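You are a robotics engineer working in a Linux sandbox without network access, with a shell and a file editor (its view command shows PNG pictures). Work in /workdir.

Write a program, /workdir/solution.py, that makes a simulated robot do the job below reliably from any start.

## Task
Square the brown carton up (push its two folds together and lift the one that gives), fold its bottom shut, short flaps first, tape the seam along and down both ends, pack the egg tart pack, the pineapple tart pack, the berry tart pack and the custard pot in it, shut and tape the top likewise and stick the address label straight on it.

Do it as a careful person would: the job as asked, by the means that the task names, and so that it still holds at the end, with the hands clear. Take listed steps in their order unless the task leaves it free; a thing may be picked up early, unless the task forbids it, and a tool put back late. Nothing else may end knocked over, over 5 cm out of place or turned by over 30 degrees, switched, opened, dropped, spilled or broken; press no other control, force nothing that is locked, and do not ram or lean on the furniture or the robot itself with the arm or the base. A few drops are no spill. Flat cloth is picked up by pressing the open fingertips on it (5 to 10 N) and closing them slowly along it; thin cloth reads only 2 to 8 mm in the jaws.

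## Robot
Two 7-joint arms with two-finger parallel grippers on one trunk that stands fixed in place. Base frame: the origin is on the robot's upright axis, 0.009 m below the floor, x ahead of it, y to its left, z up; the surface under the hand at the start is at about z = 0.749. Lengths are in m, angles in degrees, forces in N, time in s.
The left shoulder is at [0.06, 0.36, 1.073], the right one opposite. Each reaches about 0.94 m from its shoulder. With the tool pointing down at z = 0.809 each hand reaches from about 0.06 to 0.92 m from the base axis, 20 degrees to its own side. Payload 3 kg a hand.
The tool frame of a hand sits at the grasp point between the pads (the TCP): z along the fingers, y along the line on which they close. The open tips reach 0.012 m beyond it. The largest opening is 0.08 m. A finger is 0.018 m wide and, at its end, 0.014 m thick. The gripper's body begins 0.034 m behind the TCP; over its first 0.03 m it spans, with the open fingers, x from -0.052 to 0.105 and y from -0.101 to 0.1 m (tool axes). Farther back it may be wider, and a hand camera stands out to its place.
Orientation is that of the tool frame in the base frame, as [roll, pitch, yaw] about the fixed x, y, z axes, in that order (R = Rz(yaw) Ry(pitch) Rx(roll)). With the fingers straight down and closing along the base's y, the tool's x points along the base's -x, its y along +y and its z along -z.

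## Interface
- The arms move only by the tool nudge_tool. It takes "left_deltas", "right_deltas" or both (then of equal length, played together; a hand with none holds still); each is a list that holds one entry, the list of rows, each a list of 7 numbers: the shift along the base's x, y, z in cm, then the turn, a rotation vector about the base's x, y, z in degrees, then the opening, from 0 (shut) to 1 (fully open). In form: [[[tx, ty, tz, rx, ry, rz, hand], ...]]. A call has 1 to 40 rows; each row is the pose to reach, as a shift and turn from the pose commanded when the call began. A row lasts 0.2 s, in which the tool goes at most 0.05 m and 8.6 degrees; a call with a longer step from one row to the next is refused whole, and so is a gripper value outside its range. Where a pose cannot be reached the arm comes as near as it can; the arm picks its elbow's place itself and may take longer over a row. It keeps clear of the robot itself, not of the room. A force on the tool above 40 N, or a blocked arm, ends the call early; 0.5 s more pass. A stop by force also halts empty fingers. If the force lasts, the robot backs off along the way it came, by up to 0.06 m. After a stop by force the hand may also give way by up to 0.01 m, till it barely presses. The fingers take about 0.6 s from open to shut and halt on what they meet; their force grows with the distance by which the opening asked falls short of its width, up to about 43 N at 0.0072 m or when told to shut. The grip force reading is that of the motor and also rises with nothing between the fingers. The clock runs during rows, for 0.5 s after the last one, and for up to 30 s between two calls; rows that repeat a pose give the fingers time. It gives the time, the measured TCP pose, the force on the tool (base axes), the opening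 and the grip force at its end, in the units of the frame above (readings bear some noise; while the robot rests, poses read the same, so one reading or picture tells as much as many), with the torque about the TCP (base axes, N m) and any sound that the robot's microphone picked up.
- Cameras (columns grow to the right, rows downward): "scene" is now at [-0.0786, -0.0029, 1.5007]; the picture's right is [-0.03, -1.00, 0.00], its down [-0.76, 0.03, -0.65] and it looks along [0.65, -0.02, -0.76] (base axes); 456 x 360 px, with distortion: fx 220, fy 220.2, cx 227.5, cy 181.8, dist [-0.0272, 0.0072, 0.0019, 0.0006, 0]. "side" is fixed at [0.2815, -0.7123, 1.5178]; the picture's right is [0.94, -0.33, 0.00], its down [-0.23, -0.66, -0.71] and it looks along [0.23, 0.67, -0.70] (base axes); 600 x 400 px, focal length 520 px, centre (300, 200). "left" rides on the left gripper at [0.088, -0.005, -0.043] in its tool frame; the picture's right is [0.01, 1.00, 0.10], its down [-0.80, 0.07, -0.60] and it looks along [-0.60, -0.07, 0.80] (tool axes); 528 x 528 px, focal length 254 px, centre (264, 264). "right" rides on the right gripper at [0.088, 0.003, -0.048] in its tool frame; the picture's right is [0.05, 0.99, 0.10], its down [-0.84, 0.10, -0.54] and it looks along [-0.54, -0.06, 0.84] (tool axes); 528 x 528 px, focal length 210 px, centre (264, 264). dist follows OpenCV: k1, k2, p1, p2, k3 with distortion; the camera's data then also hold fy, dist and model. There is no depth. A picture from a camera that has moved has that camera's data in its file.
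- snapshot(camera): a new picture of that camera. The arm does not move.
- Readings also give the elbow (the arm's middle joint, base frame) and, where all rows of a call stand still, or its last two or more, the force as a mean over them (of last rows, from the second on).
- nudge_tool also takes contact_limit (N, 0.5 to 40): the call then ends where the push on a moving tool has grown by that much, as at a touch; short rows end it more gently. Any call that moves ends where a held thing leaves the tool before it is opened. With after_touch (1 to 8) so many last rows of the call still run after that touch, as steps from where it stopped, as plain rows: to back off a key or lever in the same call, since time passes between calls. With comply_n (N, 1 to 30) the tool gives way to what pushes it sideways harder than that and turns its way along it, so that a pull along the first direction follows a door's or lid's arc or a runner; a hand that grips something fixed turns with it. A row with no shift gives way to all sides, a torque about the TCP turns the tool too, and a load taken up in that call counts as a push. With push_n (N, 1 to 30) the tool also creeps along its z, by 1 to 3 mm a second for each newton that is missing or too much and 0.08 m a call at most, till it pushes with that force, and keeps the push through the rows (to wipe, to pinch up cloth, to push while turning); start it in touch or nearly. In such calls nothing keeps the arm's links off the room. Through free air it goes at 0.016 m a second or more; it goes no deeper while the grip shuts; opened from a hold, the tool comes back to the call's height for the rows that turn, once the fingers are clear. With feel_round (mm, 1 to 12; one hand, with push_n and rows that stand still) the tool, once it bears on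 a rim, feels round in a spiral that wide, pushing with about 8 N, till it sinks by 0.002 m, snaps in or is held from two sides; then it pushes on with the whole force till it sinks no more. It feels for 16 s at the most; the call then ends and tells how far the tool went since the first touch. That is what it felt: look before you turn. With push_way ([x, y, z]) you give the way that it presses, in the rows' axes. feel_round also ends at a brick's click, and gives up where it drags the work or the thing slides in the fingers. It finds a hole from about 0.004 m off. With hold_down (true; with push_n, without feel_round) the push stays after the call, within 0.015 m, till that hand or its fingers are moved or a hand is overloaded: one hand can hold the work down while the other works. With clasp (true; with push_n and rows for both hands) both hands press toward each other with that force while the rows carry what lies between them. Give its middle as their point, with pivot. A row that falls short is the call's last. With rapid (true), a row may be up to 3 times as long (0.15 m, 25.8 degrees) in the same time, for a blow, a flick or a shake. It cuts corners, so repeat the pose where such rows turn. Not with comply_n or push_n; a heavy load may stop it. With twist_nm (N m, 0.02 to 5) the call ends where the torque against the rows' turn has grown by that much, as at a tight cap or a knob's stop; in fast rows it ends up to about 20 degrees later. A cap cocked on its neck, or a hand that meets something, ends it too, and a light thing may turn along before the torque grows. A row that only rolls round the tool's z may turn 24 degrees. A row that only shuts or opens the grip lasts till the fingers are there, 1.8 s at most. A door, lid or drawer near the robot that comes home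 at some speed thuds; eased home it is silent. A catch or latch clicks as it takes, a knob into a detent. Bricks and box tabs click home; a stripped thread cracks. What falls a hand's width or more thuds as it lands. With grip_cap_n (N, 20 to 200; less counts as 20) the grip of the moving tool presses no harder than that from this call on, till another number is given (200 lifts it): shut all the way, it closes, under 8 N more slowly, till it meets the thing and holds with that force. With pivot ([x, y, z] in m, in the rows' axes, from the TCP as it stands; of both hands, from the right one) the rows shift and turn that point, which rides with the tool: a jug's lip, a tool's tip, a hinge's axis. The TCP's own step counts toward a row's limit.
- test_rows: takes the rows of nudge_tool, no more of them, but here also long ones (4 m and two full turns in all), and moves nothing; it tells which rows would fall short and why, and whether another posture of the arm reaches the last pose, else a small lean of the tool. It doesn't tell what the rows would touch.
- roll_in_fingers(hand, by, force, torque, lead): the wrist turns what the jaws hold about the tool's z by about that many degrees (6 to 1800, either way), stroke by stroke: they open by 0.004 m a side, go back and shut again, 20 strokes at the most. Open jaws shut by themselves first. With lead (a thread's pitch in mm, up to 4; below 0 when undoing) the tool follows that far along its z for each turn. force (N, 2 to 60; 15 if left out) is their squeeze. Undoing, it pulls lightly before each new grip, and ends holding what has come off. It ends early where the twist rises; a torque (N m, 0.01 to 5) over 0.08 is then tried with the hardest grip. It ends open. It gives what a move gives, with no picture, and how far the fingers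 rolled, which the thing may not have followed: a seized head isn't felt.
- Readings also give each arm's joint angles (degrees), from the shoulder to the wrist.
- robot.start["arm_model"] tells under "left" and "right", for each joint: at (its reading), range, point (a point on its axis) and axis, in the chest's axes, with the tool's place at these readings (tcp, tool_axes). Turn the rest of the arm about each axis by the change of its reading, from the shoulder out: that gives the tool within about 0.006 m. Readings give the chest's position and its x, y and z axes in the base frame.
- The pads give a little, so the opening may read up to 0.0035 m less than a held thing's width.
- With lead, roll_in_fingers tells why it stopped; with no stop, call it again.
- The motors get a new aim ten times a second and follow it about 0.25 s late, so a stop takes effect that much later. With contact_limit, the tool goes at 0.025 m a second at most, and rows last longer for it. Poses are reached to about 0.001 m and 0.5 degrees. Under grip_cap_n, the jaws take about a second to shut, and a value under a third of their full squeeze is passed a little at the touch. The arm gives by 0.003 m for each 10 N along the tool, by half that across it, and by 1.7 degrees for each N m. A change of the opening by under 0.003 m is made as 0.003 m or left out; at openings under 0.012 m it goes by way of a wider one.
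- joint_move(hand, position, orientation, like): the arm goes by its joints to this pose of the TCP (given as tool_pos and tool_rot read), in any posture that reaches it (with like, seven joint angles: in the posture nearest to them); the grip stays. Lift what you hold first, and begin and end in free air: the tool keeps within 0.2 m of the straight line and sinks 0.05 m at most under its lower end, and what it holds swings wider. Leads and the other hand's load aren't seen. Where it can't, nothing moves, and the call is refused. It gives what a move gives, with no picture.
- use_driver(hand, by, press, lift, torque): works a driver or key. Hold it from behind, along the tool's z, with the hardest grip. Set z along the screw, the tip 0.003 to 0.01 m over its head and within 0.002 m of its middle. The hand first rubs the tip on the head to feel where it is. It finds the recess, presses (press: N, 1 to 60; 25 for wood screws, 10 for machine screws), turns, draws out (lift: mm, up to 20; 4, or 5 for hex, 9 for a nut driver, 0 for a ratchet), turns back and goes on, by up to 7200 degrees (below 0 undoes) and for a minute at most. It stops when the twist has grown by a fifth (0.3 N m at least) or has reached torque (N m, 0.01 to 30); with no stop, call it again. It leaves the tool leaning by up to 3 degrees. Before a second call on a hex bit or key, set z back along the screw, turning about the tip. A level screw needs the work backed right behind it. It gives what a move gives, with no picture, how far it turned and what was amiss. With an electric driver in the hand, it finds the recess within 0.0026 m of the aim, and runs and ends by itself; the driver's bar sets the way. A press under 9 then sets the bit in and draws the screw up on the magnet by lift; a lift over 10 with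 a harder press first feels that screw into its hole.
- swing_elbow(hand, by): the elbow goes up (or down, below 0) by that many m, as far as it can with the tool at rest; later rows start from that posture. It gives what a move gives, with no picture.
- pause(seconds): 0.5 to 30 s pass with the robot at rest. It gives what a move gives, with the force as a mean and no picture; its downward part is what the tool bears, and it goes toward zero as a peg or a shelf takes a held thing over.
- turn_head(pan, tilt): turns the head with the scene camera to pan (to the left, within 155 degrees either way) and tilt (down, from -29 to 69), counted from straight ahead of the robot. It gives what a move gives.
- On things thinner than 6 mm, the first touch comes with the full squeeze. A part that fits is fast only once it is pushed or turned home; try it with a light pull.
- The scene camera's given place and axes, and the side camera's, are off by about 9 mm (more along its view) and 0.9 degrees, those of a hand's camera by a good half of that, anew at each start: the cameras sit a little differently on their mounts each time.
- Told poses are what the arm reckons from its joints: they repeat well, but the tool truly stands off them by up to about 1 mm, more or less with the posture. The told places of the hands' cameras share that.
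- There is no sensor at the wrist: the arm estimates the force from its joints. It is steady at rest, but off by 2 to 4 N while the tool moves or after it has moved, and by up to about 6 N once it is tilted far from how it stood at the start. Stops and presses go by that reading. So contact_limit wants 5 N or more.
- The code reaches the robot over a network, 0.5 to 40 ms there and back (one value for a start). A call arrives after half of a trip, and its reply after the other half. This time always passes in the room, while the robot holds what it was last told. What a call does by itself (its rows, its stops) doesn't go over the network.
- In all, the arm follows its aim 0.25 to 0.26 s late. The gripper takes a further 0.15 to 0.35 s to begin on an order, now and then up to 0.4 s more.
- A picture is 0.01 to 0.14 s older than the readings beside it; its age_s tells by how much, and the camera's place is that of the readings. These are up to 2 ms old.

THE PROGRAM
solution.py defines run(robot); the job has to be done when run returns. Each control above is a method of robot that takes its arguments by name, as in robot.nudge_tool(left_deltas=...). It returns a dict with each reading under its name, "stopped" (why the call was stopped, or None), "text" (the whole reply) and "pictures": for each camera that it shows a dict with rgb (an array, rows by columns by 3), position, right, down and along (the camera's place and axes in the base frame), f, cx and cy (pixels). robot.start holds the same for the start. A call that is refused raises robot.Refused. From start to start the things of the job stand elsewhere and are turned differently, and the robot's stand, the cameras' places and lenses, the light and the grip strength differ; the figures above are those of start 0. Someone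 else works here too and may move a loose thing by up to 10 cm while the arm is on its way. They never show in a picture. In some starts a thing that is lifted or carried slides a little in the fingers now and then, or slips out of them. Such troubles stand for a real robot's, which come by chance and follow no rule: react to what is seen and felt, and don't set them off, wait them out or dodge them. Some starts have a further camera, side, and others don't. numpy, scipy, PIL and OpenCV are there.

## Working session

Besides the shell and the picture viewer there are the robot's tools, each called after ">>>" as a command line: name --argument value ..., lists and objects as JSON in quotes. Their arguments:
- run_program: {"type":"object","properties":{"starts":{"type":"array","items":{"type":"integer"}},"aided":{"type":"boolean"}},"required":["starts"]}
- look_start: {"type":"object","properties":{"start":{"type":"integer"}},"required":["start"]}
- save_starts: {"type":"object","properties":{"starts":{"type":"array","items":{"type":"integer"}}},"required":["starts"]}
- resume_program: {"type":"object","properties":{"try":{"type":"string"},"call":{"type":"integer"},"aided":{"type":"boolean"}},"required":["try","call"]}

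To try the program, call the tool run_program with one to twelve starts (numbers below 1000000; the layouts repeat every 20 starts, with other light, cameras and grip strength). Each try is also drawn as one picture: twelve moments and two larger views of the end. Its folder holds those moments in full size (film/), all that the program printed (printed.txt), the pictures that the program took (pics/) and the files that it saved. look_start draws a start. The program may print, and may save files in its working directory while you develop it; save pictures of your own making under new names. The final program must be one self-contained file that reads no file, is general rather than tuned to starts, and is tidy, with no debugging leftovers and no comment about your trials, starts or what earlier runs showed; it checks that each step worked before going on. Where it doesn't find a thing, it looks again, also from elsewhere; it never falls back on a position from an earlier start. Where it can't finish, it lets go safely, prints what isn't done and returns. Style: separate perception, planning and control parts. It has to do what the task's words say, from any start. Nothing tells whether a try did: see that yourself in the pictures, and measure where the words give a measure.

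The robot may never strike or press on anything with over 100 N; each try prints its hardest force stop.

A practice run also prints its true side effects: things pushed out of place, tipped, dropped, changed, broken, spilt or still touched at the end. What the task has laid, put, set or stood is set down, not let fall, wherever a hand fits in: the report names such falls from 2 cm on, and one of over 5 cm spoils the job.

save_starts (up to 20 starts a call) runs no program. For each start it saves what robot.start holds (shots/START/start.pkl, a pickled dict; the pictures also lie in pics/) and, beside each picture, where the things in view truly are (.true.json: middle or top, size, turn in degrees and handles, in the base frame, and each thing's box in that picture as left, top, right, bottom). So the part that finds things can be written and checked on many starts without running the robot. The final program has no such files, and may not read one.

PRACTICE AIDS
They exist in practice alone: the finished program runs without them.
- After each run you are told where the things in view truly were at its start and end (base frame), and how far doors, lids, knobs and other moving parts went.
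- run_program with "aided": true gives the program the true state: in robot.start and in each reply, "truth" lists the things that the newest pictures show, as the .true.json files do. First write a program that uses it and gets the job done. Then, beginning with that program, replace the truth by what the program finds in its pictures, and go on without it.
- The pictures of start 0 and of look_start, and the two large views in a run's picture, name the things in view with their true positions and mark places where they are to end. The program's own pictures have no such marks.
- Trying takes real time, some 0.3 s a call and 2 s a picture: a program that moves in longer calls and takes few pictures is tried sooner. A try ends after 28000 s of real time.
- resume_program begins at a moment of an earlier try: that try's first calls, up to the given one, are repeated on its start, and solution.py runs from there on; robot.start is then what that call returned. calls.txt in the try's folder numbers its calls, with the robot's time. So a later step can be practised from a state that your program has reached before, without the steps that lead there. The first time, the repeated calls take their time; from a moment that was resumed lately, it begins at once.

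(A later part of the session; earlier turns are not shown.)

```bash
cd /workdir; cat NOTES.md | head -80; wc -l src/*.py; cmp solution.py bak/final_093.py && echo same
```

```text
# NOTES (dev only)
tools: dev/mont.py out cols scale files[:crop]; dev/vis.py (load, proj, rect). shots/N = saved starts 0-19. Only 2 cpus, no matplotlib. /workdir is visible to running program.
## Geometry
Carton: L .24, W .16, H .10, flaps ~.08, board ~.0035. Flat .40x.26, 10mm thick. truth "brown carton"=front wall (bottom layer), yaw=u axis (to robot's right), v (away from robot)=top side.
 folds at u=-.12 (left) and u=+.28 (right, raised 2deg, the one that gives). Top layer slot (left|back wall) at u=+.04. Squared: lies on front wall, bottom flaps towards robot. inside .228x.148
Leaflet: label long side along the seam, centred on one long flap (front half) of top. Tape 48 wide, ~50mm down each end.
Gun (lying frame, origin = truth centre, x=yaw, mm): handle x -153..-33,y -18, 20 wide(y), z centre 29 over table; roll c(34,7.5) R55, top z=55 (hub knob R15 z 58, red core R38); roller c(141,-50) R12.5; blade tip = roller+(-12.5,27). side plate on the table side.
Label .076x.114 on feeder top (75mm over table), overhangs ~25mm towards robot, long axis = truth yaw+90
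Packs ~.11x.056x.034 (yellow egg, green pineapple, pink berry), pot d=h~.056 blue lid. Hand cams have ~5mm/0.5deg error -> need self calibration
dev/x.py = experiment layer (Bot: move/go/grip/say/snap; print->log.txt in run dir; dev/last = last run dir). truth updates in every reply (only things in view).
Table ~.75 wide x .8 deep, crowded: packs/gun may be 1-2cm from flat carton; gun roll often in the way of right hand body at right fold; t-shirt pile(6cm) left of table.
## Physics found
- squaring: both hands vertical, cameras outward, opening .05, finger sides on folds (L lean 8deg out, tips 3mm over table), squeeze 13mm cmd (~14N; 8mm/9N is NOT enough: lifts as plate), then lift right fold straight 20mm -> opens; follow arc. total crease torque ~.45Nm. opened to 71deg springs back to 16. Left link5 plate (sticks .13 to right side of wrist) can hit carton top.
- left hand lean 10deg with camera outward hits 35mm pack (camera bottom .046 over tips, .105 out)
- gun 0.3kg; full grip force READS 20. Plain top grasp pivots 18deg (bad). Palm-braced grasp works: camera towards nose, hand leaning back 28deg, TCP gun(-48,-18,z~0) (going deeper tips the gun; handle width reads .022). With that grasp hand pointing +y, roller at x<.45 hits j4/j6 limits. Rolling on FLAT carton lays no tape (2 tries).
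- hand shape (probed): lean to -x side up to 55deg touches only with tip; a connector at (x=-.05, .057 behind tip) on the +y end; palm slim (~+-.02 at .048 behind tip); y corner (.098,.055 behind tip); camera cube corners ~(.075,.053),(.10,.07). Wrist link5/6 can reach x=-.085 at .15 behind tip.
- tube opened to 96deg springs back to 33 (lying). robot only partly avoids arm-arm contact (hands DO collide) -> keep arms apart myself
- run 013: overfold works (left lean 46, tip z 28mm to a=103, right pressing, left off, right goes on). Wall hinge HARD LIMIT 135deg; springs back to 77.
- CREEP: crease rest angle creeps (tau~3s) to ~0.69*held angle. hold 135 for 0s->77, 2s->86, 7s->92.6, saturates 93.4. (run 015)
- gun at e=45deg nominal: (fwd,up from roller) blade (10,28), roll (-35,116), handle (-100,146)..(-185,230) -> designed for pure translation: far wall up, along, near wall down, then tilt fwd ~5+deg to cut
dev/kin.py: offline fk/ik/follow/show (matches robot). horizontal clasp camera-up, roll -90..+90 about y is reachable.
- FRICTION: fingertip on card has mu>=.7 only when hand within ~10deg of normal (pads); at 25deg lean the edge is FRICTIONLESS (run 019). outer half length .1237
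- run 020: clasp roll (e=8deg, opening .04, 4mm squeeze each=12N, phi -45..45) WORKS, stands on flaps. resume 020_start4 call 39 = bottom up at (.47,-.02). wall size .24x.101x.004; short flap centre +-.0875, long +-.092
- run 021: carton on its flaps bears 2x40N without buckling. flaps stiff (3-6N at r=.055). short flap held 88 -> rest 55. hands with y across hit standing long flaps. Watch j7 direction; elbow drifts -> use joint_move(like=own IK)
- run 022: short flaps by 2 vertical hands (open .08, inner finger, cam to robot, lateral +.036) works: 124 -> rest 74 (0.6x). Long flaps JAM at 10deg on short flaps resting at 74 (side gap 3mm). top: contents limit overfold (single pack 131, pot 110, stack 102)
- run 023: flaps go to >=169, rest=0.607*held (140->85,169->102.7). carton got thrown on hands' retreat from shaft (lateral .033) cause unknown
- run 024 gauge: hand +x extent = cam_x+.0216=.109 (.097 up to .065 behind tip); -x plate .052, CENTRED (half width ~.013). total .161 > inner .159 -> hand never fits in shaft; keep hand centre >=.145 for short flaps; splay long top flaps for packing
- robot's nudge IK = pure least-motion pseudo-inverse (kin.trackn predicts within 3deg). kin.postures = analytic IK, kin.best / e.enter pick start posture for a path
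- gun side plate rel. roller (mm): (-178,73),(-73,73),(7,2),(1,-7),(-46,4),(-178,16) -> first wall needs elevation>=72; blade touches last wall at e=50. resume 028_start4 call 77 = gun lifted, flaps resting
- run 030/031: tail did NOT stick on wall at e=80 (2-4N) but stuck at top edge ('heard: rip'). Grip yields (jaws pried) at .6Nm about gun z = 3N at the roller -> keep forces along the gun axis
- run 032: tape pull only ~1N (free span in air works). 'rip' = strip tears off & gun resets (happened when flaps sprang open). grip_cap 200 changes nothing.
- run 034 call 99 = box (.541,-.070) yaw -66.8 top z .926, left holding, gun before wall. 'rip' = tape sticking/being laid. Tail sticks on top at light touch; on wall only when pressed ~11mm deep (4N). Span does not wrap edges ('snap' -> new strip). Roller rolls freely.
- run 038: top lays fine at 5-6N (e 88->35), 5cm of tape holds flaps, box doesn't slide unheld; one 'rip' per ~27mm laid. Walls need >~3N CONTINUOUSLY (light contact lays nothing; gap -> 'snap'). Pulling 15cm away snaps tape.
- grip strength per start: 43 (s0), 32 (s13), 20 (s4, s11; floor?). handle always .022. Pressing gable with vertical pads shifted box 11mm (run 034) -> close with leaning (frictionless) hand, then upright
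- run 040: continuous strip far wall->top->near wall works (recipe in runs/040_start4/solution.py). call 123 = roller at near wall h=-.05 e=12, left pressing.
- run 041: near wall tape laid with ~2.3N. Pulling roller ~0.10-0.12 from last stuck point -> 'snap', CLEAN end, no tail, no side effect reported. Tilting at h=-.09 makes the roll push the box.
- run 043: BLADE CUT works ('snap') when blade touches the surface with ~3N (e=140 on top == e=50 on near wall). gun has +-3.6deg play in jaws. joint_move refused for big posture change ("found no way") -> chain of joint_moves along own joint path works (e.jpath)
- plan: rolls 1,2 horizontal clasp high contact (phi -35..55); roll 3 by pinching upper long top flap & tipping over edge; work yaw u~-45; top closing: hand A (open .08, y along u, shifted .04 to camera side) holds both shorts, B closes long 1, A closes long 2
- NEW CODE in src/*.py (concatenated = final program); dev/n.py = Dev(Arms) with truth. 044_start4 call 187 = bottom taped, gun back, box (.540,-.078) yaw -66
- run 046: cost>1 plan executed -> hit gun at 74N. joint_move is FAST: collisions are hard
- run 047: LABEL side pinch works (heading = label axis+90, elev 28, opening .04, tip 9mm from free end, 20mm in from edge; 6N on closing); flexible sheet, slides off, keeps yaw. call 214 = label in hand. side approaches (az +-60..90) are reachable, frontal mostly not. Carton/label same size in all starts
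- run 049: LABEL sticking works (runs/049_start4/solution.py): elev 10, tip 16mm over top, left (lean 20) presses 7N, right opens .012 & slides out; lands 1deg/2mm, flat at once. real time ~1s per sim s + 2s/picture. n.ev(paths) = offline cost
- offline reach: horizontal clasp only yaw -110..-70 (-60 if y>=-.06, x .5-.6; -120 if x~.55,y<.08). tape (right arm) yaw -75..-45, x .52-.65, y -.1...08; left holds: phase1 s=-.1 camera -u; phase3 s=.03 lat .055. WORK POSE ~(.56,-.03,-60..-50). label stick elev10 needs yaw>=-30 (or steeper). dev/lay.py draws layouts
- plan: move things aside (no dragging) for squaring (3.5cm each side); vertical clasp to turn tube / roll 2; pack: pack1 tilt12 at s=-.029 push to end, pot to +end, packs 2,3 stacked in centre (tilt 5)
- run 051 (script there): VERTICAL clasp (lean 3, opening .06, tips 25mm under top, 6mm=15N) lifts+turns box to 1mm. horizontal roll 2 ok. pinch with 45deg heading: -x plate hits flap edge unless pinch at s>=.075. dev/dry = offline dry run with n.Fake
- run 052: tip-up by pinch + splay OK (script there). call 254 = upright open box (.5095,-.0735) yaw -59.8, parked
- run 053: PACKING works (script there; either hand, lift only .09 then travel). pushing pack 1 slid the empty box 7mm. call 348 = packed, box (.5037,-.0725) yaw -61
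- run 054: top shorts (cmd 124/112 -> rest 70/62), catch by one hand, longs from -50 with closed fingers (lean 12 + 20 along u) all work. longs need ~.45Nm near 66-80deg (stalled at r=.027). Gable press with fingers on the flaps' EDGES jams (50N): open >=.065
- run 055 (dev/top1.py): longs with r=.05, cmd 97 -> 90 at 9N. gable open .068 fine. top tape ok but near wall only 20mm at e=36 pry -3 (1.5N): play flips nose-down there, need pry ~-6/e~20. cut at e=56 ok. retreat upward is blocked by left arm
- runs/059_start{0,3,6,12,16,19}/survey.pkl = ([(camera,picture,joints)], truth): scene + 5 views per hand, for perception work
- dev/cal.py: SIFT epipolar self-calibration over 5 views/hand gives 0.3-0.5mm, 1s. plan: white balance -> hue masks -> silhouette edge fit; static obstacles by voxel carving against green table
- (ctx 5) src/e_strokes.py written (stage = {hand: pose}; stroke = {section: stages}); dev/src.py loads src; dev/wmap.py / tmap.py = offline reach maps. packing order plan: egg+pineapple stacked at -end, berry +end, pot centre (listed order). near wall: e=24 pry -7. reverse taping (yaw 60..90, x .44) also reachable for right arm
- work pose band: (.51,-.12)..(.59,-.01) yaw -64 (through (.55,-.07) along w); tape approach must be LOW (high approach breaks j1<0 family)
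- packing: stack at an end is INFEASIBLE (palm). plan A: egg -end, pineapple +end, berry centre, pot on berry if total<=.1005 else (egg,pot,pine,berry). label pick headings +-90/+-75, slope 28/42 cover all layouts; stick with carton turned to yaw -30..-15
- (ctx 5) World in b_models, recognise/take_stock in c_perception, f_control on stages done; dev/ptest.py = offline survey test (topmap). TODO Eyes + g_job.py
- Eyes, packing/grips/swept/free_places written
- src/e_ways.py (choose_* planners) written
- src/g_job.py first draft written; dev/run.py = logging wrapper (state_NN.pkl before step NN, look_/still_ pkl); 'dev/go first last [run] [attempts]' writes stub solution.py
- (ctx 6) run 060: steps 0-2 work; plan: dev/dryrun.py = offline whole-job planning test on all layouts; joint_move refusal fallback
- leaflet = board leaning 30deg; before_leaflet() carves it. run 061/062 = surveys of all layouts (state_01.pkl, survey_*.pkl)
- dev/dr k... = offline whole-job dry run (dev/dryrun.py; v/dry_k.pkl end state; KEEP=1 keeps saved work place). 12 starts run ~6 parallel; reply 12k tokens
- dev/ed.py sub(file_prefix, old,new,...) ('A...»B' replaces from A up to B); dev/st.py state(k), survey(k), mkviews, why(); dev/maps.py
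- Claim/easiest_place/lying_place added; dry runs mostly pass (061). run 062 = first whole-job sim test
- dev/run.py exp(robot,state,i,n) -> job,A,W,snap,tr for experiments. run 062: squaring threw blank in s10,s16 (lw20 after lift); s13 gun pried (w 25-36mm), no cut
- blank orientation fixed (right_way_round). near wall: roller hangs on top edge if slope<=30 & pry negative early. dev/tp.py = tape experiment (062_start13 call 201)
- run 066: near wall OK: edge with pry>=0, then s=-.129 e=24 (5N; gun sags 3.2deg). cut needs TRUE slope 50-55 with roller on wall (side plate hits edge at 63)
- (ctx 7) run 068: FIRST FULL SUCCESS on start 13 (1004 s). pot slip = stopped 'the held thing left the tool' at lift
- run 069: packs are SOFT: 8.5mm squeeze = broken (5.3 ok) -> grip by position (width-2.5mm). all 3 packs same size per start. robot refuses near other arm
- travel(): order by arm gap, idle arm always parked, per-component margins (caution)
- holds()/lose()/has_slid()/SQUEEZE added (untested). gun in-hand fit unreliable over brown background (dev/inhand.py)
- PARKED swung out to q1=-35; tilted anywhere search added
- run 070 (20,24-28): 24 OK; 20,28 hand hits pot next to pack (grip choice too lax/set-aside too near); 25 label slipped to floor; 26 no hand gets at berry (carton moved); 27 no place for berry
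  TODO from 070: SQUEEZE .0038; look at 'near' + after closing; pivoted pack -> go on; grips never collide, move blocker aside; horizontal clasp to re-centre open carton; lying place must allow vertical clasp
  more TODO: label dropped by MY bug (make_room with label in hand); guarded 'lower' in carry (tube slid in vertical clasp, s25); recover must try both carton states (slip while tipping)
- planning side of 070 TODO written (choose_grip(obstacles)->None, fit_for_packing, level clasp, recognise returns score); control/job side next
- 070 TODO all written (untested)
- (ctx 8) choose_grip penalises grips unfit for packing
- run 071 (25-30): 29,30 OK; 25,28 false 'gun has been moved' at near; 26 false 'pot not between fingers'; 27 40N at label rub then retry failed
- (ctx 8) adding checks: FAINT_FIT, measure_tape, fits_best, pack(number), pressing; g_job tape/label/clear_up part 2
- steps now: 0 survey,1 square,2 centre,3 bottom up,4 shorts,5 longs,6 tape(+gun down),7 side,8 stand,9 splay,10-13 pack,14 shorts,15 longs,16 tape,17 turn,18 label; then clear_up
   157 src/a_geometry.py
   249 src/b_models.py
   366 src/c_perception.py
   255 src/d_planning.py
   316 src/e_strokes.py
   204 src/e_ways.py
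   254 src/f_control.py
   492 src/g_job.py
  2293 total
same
```

```bash
cd /workdir; cat src/g_job.py
```

```text
# ======================================================================================
# The job
# ======================================================================================

ATTEMPTS = 4
SQUEEZE = 0.0038    # the goods are soft: the fingers shut on them only by this much


def expect(condition, complaint):
    if not condition:
        raise Trouble(complaint)


class Worker:
    """What all steps share: making room, going to a thing, taking it and setting it down."""

    def __init__(self, robot):
        self.world = World()
        self.arms = Arms(robot, self.world)
        self.eyes = Eyes(self.arms, self.world)
        self.work_space = Claim()
        self.other_cartons = []    # how else the carton may turn out to lie if the move under way fails
        self.doubted = None        # the thing that last seemed moved, where it was thought to be
        self.bad_places = []       # where setting the held thing down has failed; the first gets a second chance

    def make_room(self, claim, but_for=None):
        """Set the loose things that lie in a claim aside."""
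        for thing in [thing for thing, _ in self.world.held.values()] + self.world.loose():
            if thing not in (but_for, self.world.label) and (self.hand_with(thing) or claim.covers(thing)):
                self.take(thing, neighbours_stay=but_for in self.world.goods)
                self.set_down(thing, free_places(self.world, thing, claim, self.work_space))

    def approach(self, thing, stroke, openings):
        """Go to the start of a stroke on a thing, and see from there that it has not been moved meanwhile."""
        hands = sorted({hand for stage in whole(stroke) for hand in stage})
        self.arms.grip(openings)
        self.arms.reach(whole(stroke))
        if not self.eyes.still_there(thing, hands + ["scene"] * (thing is self.world.carton), least_fit=0.9 * GOOD_FIT):
            planned = thing.but()
            self.eyes.locate(thing)
            expect(thing.offset_from(planned) < 0.006, "the %s is no longer where it was" % thing.name)
            self.arms.grip(openings)
            self.arms.reach(whole(stroke))

    def keep_eye_on(self, thing, cameras):
        """Stop if a thing seems moved from close by, unless a better look has since shown it in that very place."""
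        if not (self.doubted and thing.offset_from(self.doubted) < 0.006 or self.eyes.still_there(thing, cameras, within=0.022)):
            self.doubted = thing.but()
            raise Trouble("the %s has been moved" % thing.name)

    def begin(self, stroke, left, right, cartons=()):
        """Make room for a stroke on the carton and go to its start, with the hands opened so far."""
        self.make_room(Claim(swept(stroke, hands_with(max(left, right)), cartons), cartons[-1:]))
        self.approach(self.world.carton, stroke, {"left": left, "right": right})

    def hand_with(self, thing):
        return next((hand for hand, held in self.world.held.items() if held[0] is thing), None)

    def take(self, thing, neighbours_stay=False):
        arms, world = self.arms, self.world
        if self.hand_with(thing):
            return
        choice = choose_grip(world, thing, arms.joints(), world.obstacles(thing)[1:])
        crowded = not choice and not neighbours_stay
        if crowded:
            choice = choose_grip(world, thing, arms.joints(), world.fixed[2:] + world.carton.blocks())
        expect(choice, "no hand can get at the " + thing.name)
        hand, grip, opening = choice
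        stroke = setting_down(hand, thing.frame @ grip)
        if crowded:
            self.make_room(Claim(swept(stroke, hands_with(opening))), thing)
        self.approach(thing, stroke, {hand: opening})
        arms.feel_way(stroke["near"])
        self.keep_eye_on(thing, [hand])
        expect(not arms.touch(*stroke["down"], limit=10), "the hand met something on its way to the " + thing.name)
        self.keep_eye_on(thing, [hand])
        if thing is self.world.gun:
            arms.grip({hand: 0}, grip_cap_n=200)
        else:
            arms.grip({hand: thing["width"] - SQUEEZE}, grip_cap_n=20)
        if not arms.holds(hand) or arms.width(hand) > thing["width"] + 0.004:
            arms.grip({hand: opening})
            raise Trouble("the fingers missed the " + thing.name)
        self.world.held[hand] = thing, grip
        arms.move(stroke["leave"], 0.1)
        expect(arms.holds(hand), "the %s has slipped out" % thing.name)

    def release(self, thing, opening):
        hand = self.hand_with(thing)
        expect(hand, "the %s has slipped out" % thing.name)
        del self.world.held[hand]
        self.arms.grip({hand: opening})

    def set_down(self, thing, *choices):
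        """Set a held thing down in one of these lists of frames: in the first frame that the hand gets to well."""
        arms, world, hand = self.arms, self.world, self.hand_with(thing)
        for limit, frame in ((limit, frame) for frames in choices for limit, most in ((0.5, 60), (0.9, None))
                             for frame in frames[:most]):
            stroke = setting_down(hand, up(-0.002) @ frame @ world.held[hand][1])
            if (all(apart(frame, bad)[0] > 0.02 for bad in self.bad_places[1:])
                    and room_in(swept(stroke, hands_with(opening_for(thing))), world.obstacles()[1:]) > 0.002
                    and arms.plan(whole(stroke), alone=True)[1] < limit):
                break
        else:
            raise Trouble("there is no place for the " + thing.name)
        self.bad_places.append(frame)
        arms.reach(whole(stroke))
        arms.feel_way(stroke["near"])
        arms.touch(*stroke["down"])
        self.release(thing, opening_for(thing))
        thing.frame, self.bad_places = frame, []
        arms.move(stroke["leave"])
        if not recognise(world, thing, self.eyes.views([hand])):
            self.eyes.locate(thing)

    def hands_off(self):
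        """Note what has slipped out, and draw back each hand that is close to something."""
        arms, world = self.arms, self.world
        arms.wait(1)
        for hand, (thing, _) in list(world.held.items()):
            if thing is not world.label and not arms.holds(hand):
                world.lose(hand)
        for hand in HANDS:
            if path_clearance([arms.pose(hand)], arms.balls()[hand], world.obstacles()) < 0.03:
                arms.withdraw(hand)

    def recover(self):
        """After a trouble: hands off the work, and see where things are now."""
        world = self.world
        self.hands_off()
        if world.feeder:
            world.carton = self.eyes.locate(world.carton, *self.other_cartons)
            self.other_cartons = []
            self.eyes.check_loose_things()


class Job(Worker):
    """The steps of the job. Each can be taken up again after a trouble."""

    def __init__(self, robot):
        super().__init__(robot)
        self.work_place = self.lying_place = self.tipping_place = None
        self.gun_at_home = self.gun_place = self.label_hold = self.label_way = None
        self.strip_laid = self.label_laid = False

    def steps(self):
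        shut = [("fold the short flaps at the %s", self.fold_shorts), ("fold the long flaps at the %s", self.fold_longs),
                ("tape the %s", self.tape)]
        return [("find the things", self.survey), ("square the carton up", self.square),
                ("bring the carton between the arms", lambda: self.centre(self.lying_place)),
                ("turn the carton bottom up", lambda: self.roll(-180)),
                *((name % "bottom", step) for name, step in shut),
                ("lay the carton on its side", lambda: self.roll(-270)), ("stand the carton up", self.stand_up),
                ("spread the top flaps", self.splay),
                *(("pack item %d of 4" % (number + 1), functools.partial(self.pack, number)) for number in range(4)),
                *((name % "top", step) for name, step in shut),
                ("turn the carton for the label", self.turn_for_label), ("stick the label on", self.label)]

    def survey(self):
        self.eyes.survey()
        self.gun_at_home = self.world.gun.but()
        self.work_place, self.lying_place, self.tipping_place, self.work_space = choose_work_places(self.world)

    def squeeze(self):
        """The force with which the hands press the carton between them."""
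        return (self.arms.force("right") - self.arms.force("left")) @ unit(
            (self.arms.pose("right") - self.arms.pose("left"))[:3, 3]) / 2

    def see_carton(self, expected, *measures):
        """Find the carton, which ought to be like this now, and measure it."""
        self.world.carton = expected
        self.eyes.locate(expected, freedoms=PLACE + measures)
        self.other_cartons = []
        return np.array([expected[measure] for measure in measures])

    def square(self):
        if isinstance(self.world.carton, Blank):
            self.open_blank()
        self.see_carton(self.world.carton)
        expect(abs(self.world.carton["skew"]) < 10, "the carton has not stayed square")

    def open_blank(self):
        arms, blank = self.arms, self.world.carton
        stroke = squaring(blank)
        _, lifter = stroke["near"][0]
        tube = Carton().but(flat(*at(blank.frame, 0.063, 0, 0), wrap(yaw_of(blank.frame) + 90, 180) - 90))
        self.begin(stroke, 0.05, 0.05, [tube])
        arms.feel_way(stroke["near"][:-1])
        self.keep_eye_on(blank, CAMERAS)
        arms.move(stroke["near"][-1:], 0.04, settle=2)
        self.other_cartons = [blank, tube]
        slack, unloaded = self.squeeze(), arms.force(lifter)[2]
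        arms.move(stroke["lift"], 0.025, settle=2)
        if self.squeeze() - slack > 18:
            arms.move((stroke["near"] + stroke["lift"])[::-1], 0.05)
            raise Trouble("the fold does not give")
        arms.move(stroke["raise"], 0.05, settle=2)
        for press in (0.006, 0.007, 0.008):
            if arms.force(lifter)[2] - unloaded < 15:
                stroke = squaring(blank, press)
                arms.move(stroke["raise"][-1:], settle=2)
        arms.move(stroke["make way"][:1], 0.05)
        arms.move(stroke["make way"][1:], 0.2)
        arms.move(stroke["bend"], 0.05, settle=2)
        arms.touch(*stroke["bend home"], limit=10)
        arms.wait(5)
        arms.move(stroke["leave"], 0.06)
        self.world.carton = tube

    def carry(self, frame, tip):
        """Clasp the carton between both hands and bring it into a frame, rolled to `tip`."""
        arms, carton = self.arms, self.world.carton
        goal, opening = carton.but(frame, tip=tip), 0.06 if tip == carton["tip"] else 0.04
        stroke = clasping(carton, goal)
        self.begin(stroke, opening, opening, carry_path(carton, goal, 0))
        arms.feel_way(stroke["near"])
        slack, wanted = self.squeeze(), 4 if carton.stands_open() else 16 if self.world.packed else 11
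        for squeeze in np.arange(0.002, 0.013, 0.0015):
            stroke = clasping(carton, goal, squeeze)
            arms.move(stroke["squeeze"], 0.03, settle=2)
            if self.squeeze() - slack > wanted:
                break
        else:
            raise Trouble("the hands do not feel the carton")
        self.other_cartons = [carton, goal]
        arms.move(stroke["carry"], 0.1, turning=25)
        arms.touch(*stroke["lower"], limit=10)
        self.world.carton = goal
        arms.move(stroke["leave"], 0.08)
        self.see_carton(goal)

    def centre(self, frame):
        carton = self.world.carton
        if carton.stands_open():
            frame = frame @ shift(0, at(inv(frame), carton.frame[:3, 3])[1], 0)
        distance, angle = apart(carton.frame, frame)
        if distance > 0.02 or angle > 5:
            self.carry(frame, carton["tip"])

    def roll(self, tip):
        """Give the carton a quarter turn about its seams."""
        if self.world.carton["tip"] != tip:
            self.centre(self.work_place if tip % 180 else self.lying_place)
            self.carry(self.lying_place if tip % 180 else self.work_place, tip)

    def stand_up(self):
        if self.world.carton["tip"] == -360:
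            return
        self.centre(self.tipping_place)
        arms, carton = self.arms, self.world.carton
        goal = carton.but(self.work_place, tip=-360)
        stroke = tipping(carton, goal)
        self.begin(stroke, WIDEST, 0.03, tipping_path(carton, goal))
        arms.move(stroke["near"], 0.06)
        arms.grip({"right": 0}, grip_cap_n=20)
        self.other_cartons = [carton, goal]
        try:
            arms.move(stroke["tip"], 0.08, turning=25)
        finally:
            arms.grip({"right": 0.02})
        arms.move(stroke["leave"])
        self.see_carton(goal)

    def splay(self):
        self.centre(self.work_place)
        arms, splayed = self.arms, self.world.carton.bent("top", y=-50)
        stroke = splaying(splayed)
        self.begin(stroke, 0.06, 0.06)
        arms.move(stroke["near"] + stroke["bend"], 0.06)
        arms.wait(6)
        arms.move(stroke["leave"], 0.08)
        expect(max(self.see_carton(splayed, "top+y", "top-y")) < -30, "the top flaps have sprung back")

    def pack(self, number):
        """The first two goods go to the ends of the carton, the others one on the other between them."""
        world, order = self.world, list(self.world.goods)
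        if Carton.BOARD + order[2]["height"] + order[3]["height"] > 0.1:
            order.insert(1, order.pop())
        thing, end = order[number], (-1, 1, 0, 0)[number]
        floor = Carton.BOARD + (order[2]["height"] if number == 3 else 0)
        if thing not in world.packed:
            self.put_in(thing, end, floor)
        self.see_carton(world.carton)

    def put_in(self, thing, end, floor):
        arms, world = self.arms, self.world
        self.centre(self.work_place)
        self.take(thing)
        for _ in range(3):
            if not fit_for_packing(world.held[self.hand_with(thing)][1]):
                self.set_down(thing, free_places(world, thing, self.work_space, Claim(thing.balls())))
                self.take(thing)
        hand = self.hand_with(thing)
        options = {side: packing(world.carton, hand, *world.held[hand], end, floor, side) for side in (1, -1)}
        side = min(options, key=lambda side: arms.plan(whole(options[side]))[1])
        self.approach(world.carton, options[side], {})
        expect(arms.holds(hand), "the %s has slipped out" % thing.name)
        self.eyes.measure_hold(hand)
        expect(fit_for_packing(world.held[hand][1]), "the %s sits askew in the fingers" % thing.name)
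        stroke = packing(world.carton, hand, *world.held[hand], end, floor, side)
        arms.move(stroke["near"], 0.1)
        arms.touch(*stroke["down"])
        self.release(thing, thing["width"] + 0.01)
        world.packed.append(thing)
        arms.move(stroke["clear"], 0.08)
        if end:
            arms.grip({hand: 0})
            arms.move(stroke["behind"], 0.08)
            arms.move(stroke["push"], 0.03, turning=15)
            for opening in (0.025, 0.048, 0.068, 0.05):
                arms.grip({hand: opening})
        arms.move(stroke["leave"])
        thing.frame = world.carton.frame @ flat(end * (0.056 + thing["width"] / 2), 0, floor + abs(end) * Carton.BOARD, 90)
        if not self.eyes.still_there(thing, [hand], least_fit=0.75 * GOOD_FIT, within=0.025):
            self.eyes.locate(thing)
            if any(abs(at(inv(world.carton.frame), thing.frame[:3, 3])[:2]) > Carton.HALF):
                world.packed.remove(thing)
                raise Trouble("the %s is not in the carton" % thing.name)

    def fold_shorts(self):
        """Bend the short flaps in as far as the carton's content allows, so that they spring back less."""
        self.centre(self.work_place)
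        arms, world, carton = self.arms, self.world, self.world.carton
        angles = {-1: 150, 1: 150}
        for end, thing in zip(angles, world.packed):
            angles[end] = np.interp(thing["height"], (0.035, 0.056, 0.065), (124, 112, 105))
        stroke = min((folding_shorts(carton, angles, sides) for sides in itertools.product((-1, 1), repeat=2)),
                     key=lambda option: arms.plan(whole(option))[1])
        self.begin(stroke, WIDEST, WIDEST)
        arms.move(stroke["near"], 0.1)
        arms.move(stroke["bend"], 0.045)
        arms.wait(7)
        arms.move(stroke["leave"], 0.07)
        self.see_carton(carton.bent(carton.upper_end(), x=0.58 * min(angles.values())))
        unbent = [world.carton.but(**{carton.upper_end() + side: 0}) for side in ("+x", "-x")]
        expect(fits_best(world, world.carton, unbent, self.eyes.views(CAMERAS)), "a short flap still stands")

    def fold_longs(self):
        self.centre(self.work_place)
        arms, carton, catch = self.arms, self.world.carton, bool(self.world.packed)
        end = carton.upper_end()
        stroke = folding_longs(carton, min(carton[end + "+y"], carton[end + "-y"]) - 12, catch)
        self.begin(stroke, 0, WIDEST * catch)
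        if catch:
            arms.move(stroke["near"] + stroke["first"], 0.06)
            arms.grip({"right": 0})
        arms.move(stroke["half"], 0.06)
        arms.move(stroke["bend"], 0.04)
        arms.wait(6)
        arms.move(stroke["leave"], 0.08)
        expect(min(self.see_carton(carton.bent(end, x=85, y=52), end + "+y", end + "-y")) > 35, "a long flap has sprung back")

    def tape(self):
        if not self.strip_laid:
            self.lay_strip()
        gun = self.world.gun
        if self.hand_with(gun):
            own_place = [] if self.work_space.covers(gun.but(self.gun_place)) else [self.gun_place]
            self.set_down(gun, own_place, free_places(self.world, gun, Claim(), self.work_space), [self.gun_place])
        seam, ends = self.eyes.measure_tape()
        self.strip_laid = False
        expect(seam > 0.2 and min(ends) > 0.02, "the tape does not cover the seam and both ends")
        self.other_cartons = []

    def lay_strip(self):
        self.centre(self.work_place)
        arms, world, carton = self.arms, self.world, self.world.carton
        stroke = taping(carton)
        if not self.hand_with(world.gun):
            self.make_room(Claim(swept(stroke, hands_with(0.068, Gun().but(inv(GUN_GRIP)).balls()))), world.gun)
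            self.gun_place = world.gun.frame
            self.take(world.gun)
        self.approach(carton, stroke, {"left": 0.068})
        arms.move(stroke["hold"], 0.05)
        arms.move(stroke["near"], 0.1, settle=2)
        unloaded = arms.force("right")[2]
        arms.move(stroke["first end"], 0.03)
        arms.move(stroke["tack"], 0.03)
        world.carton = carton.bent(carton.upper_end(), x=90, y=90)
        self.other_cartons = [carton]
        arms.move(stroke["make way"], 0.2)
        arms.move(stroke["seam"], 0.05)
        arms.opening["left"] = 0.02
        arms.move(stroke["come back"], 0.2)
        arms.move(stroke["hold again"], 0.04)
        arms.move(stroke["edge"], 0.03, settle=2)
        for further in np.arange(1.5, 11, 1.5):
            if arms.force("right")[2] - unloaded < 4.5:    # the roller has dropped over the edge
                break
            stroke = taping(carton.varied("x", -further))
            arms.move(stroke["edge"][-1:], 0.03, settle=2)
        arms.move(stroke["last end"], 0.03)
        for stage in stroke["cut"]:
            arms.move([stage], 0.05)
            if arms.heard("snap"):
                break
        self.strip_laid = True
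        arms.move(stroke["leave"], 0.1)

    def turn_for_label(self):
        goal = choose_label_place(self.world, self.gun_at_home)
        if goal.offset_from(self.world.carton) > 0.01:
            self.carry(goal.frame, goal["tip"])

    def peel_label(self):
        arms, world = self.arms, self.world
        choice = choose_label_hold(world, world.carton)
        expect(choice, "the hand cannot get at the label")
        self.label_hold, stroke = choice[0], peeling(world.label, *choice)
        self.label_way = whole(stroke)
        later = sticking(label_spot(world.carton, self.label_hold[0]), self.label_hold, 10)
        self.make_room(Claim(np.vstack([swept(part, hands_with(0.04)) for part in (stroke, later)])))
        self.approach(world.label, stroke, {"right": 0.04})
        arms.move(stroke["near"], 0.1)
        arms.move(stroke["pinch"], 0.04)
        arms.grip({"right": 0})
        world.held["right"] = world.label, inv(world.label.frame) @ arms.pose("right")
        arms.move(stroke["peel"], 0.03)

    def lay_label(self):
        arms, world = self.arms, self.world
        if not self.hand_with(world.label):
            self.eyes.locate(world.label)
            self.peel_label()
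        spot = label_spot(world.carton, self.label_hold[0])
        stroke = sticking(spot, self.label_hold, 10)
        self.approach(world.carton, stroke, {"left": 0.03})
        arms.move(stroke["lay"], 0.04)
        arms.move(stroke["near"], 0.1)
        expect(self.hand_with(world.label), "the label has slipped out")
        arms.touch(*stroke["pin"], limit=25)
        world.held.pop("right", None)
        world.label.frame, self.label_laid = spot, True
        arms.grip({"right": 0.012})
        arms.move(stroke["let go"], 0.02)
        arms.move(stroke["leave"], 0.1)

    def label(self):
        if not self.label_laid:
            self.lay_label()
        arms, world = self.arms, self.world
        spot = label_spot(world.carton, self.label_hold[0])
        stroke = pressing(spot, self.label_hold)
        self.approach(world.carton, stroke, {"left": 0.03})
        for over, near, down, off in stroke.values():
            arms.move([over, near], 0.1)
            arms.touch(down, limit=10)
            arms.move([off], 0.1)
        self.eyes.locate(world.label)
        expect(apart(world.label.frame, spot)[0] < 0.025 and abs(wrap(yaw_of(world.label.frame) - yaw_of(spot), 180)) < 8,
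               "the label does not sit straight on the carton")

    def clear_up(self):
        """Put back what the hands still hold, and the gun, and take the hands out of the way."""
        arms, world, gun, home = self.arms, self.world, self.world.gun, self.gun_at_home
        for thing, _ in list(world.held.values()):
            if thing is world.label:
                arms.reach(self.label_way[::-1])
                arms.move(self.label_way[:1:-1], 0.05)
                self.release(thing, 0.04)
                arms.move(self.label_way[1::-1], 0.05)
            elif thing is not gun:
                self.set_down(thing, free_places(world, thing, Claim(), Claim()))
        if home and (self.hand_with(gun) or gun.offset_from(home) > 0.02):
            self.take(gun)
            near_home = sorted(free_places(world, gun, Claim(), Claim()), key=lambda frame: gun.but(frame).offset_from(home))
            self.set_down(gun, [home.frame], near_home)
            expect(gun.offset_from(home) < 0.04, "the gun is not back in its place")

    def attempt(self, step):
        """Do a step, taking it up again after each trouble. False if it fails every time."""
        for number in range(ATTEMPTS):
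            try:
                if number:
                    self.recover()
                step()
                return True
            except Exception as trouble:
                print("%s: %s." % (type(trouble).__name__, trouble))
        return False


def run(robot):
    job = Job(robot)
    to_do = job.steps()
    while to_do and job.attempt(to_do[0][1]):
        del to_do[0]
    if to_do:
        job.attempt(job.hands_off)
    to_do += [(name, step) for name, step in (("clear up", job.clear_up), ("take the hands away", job.arms.park))
              if not job.attempt(step)]
    print("Not done: %s." % "; ".join(name for name, _ in to_do) if to_do else "The job is done.")
```

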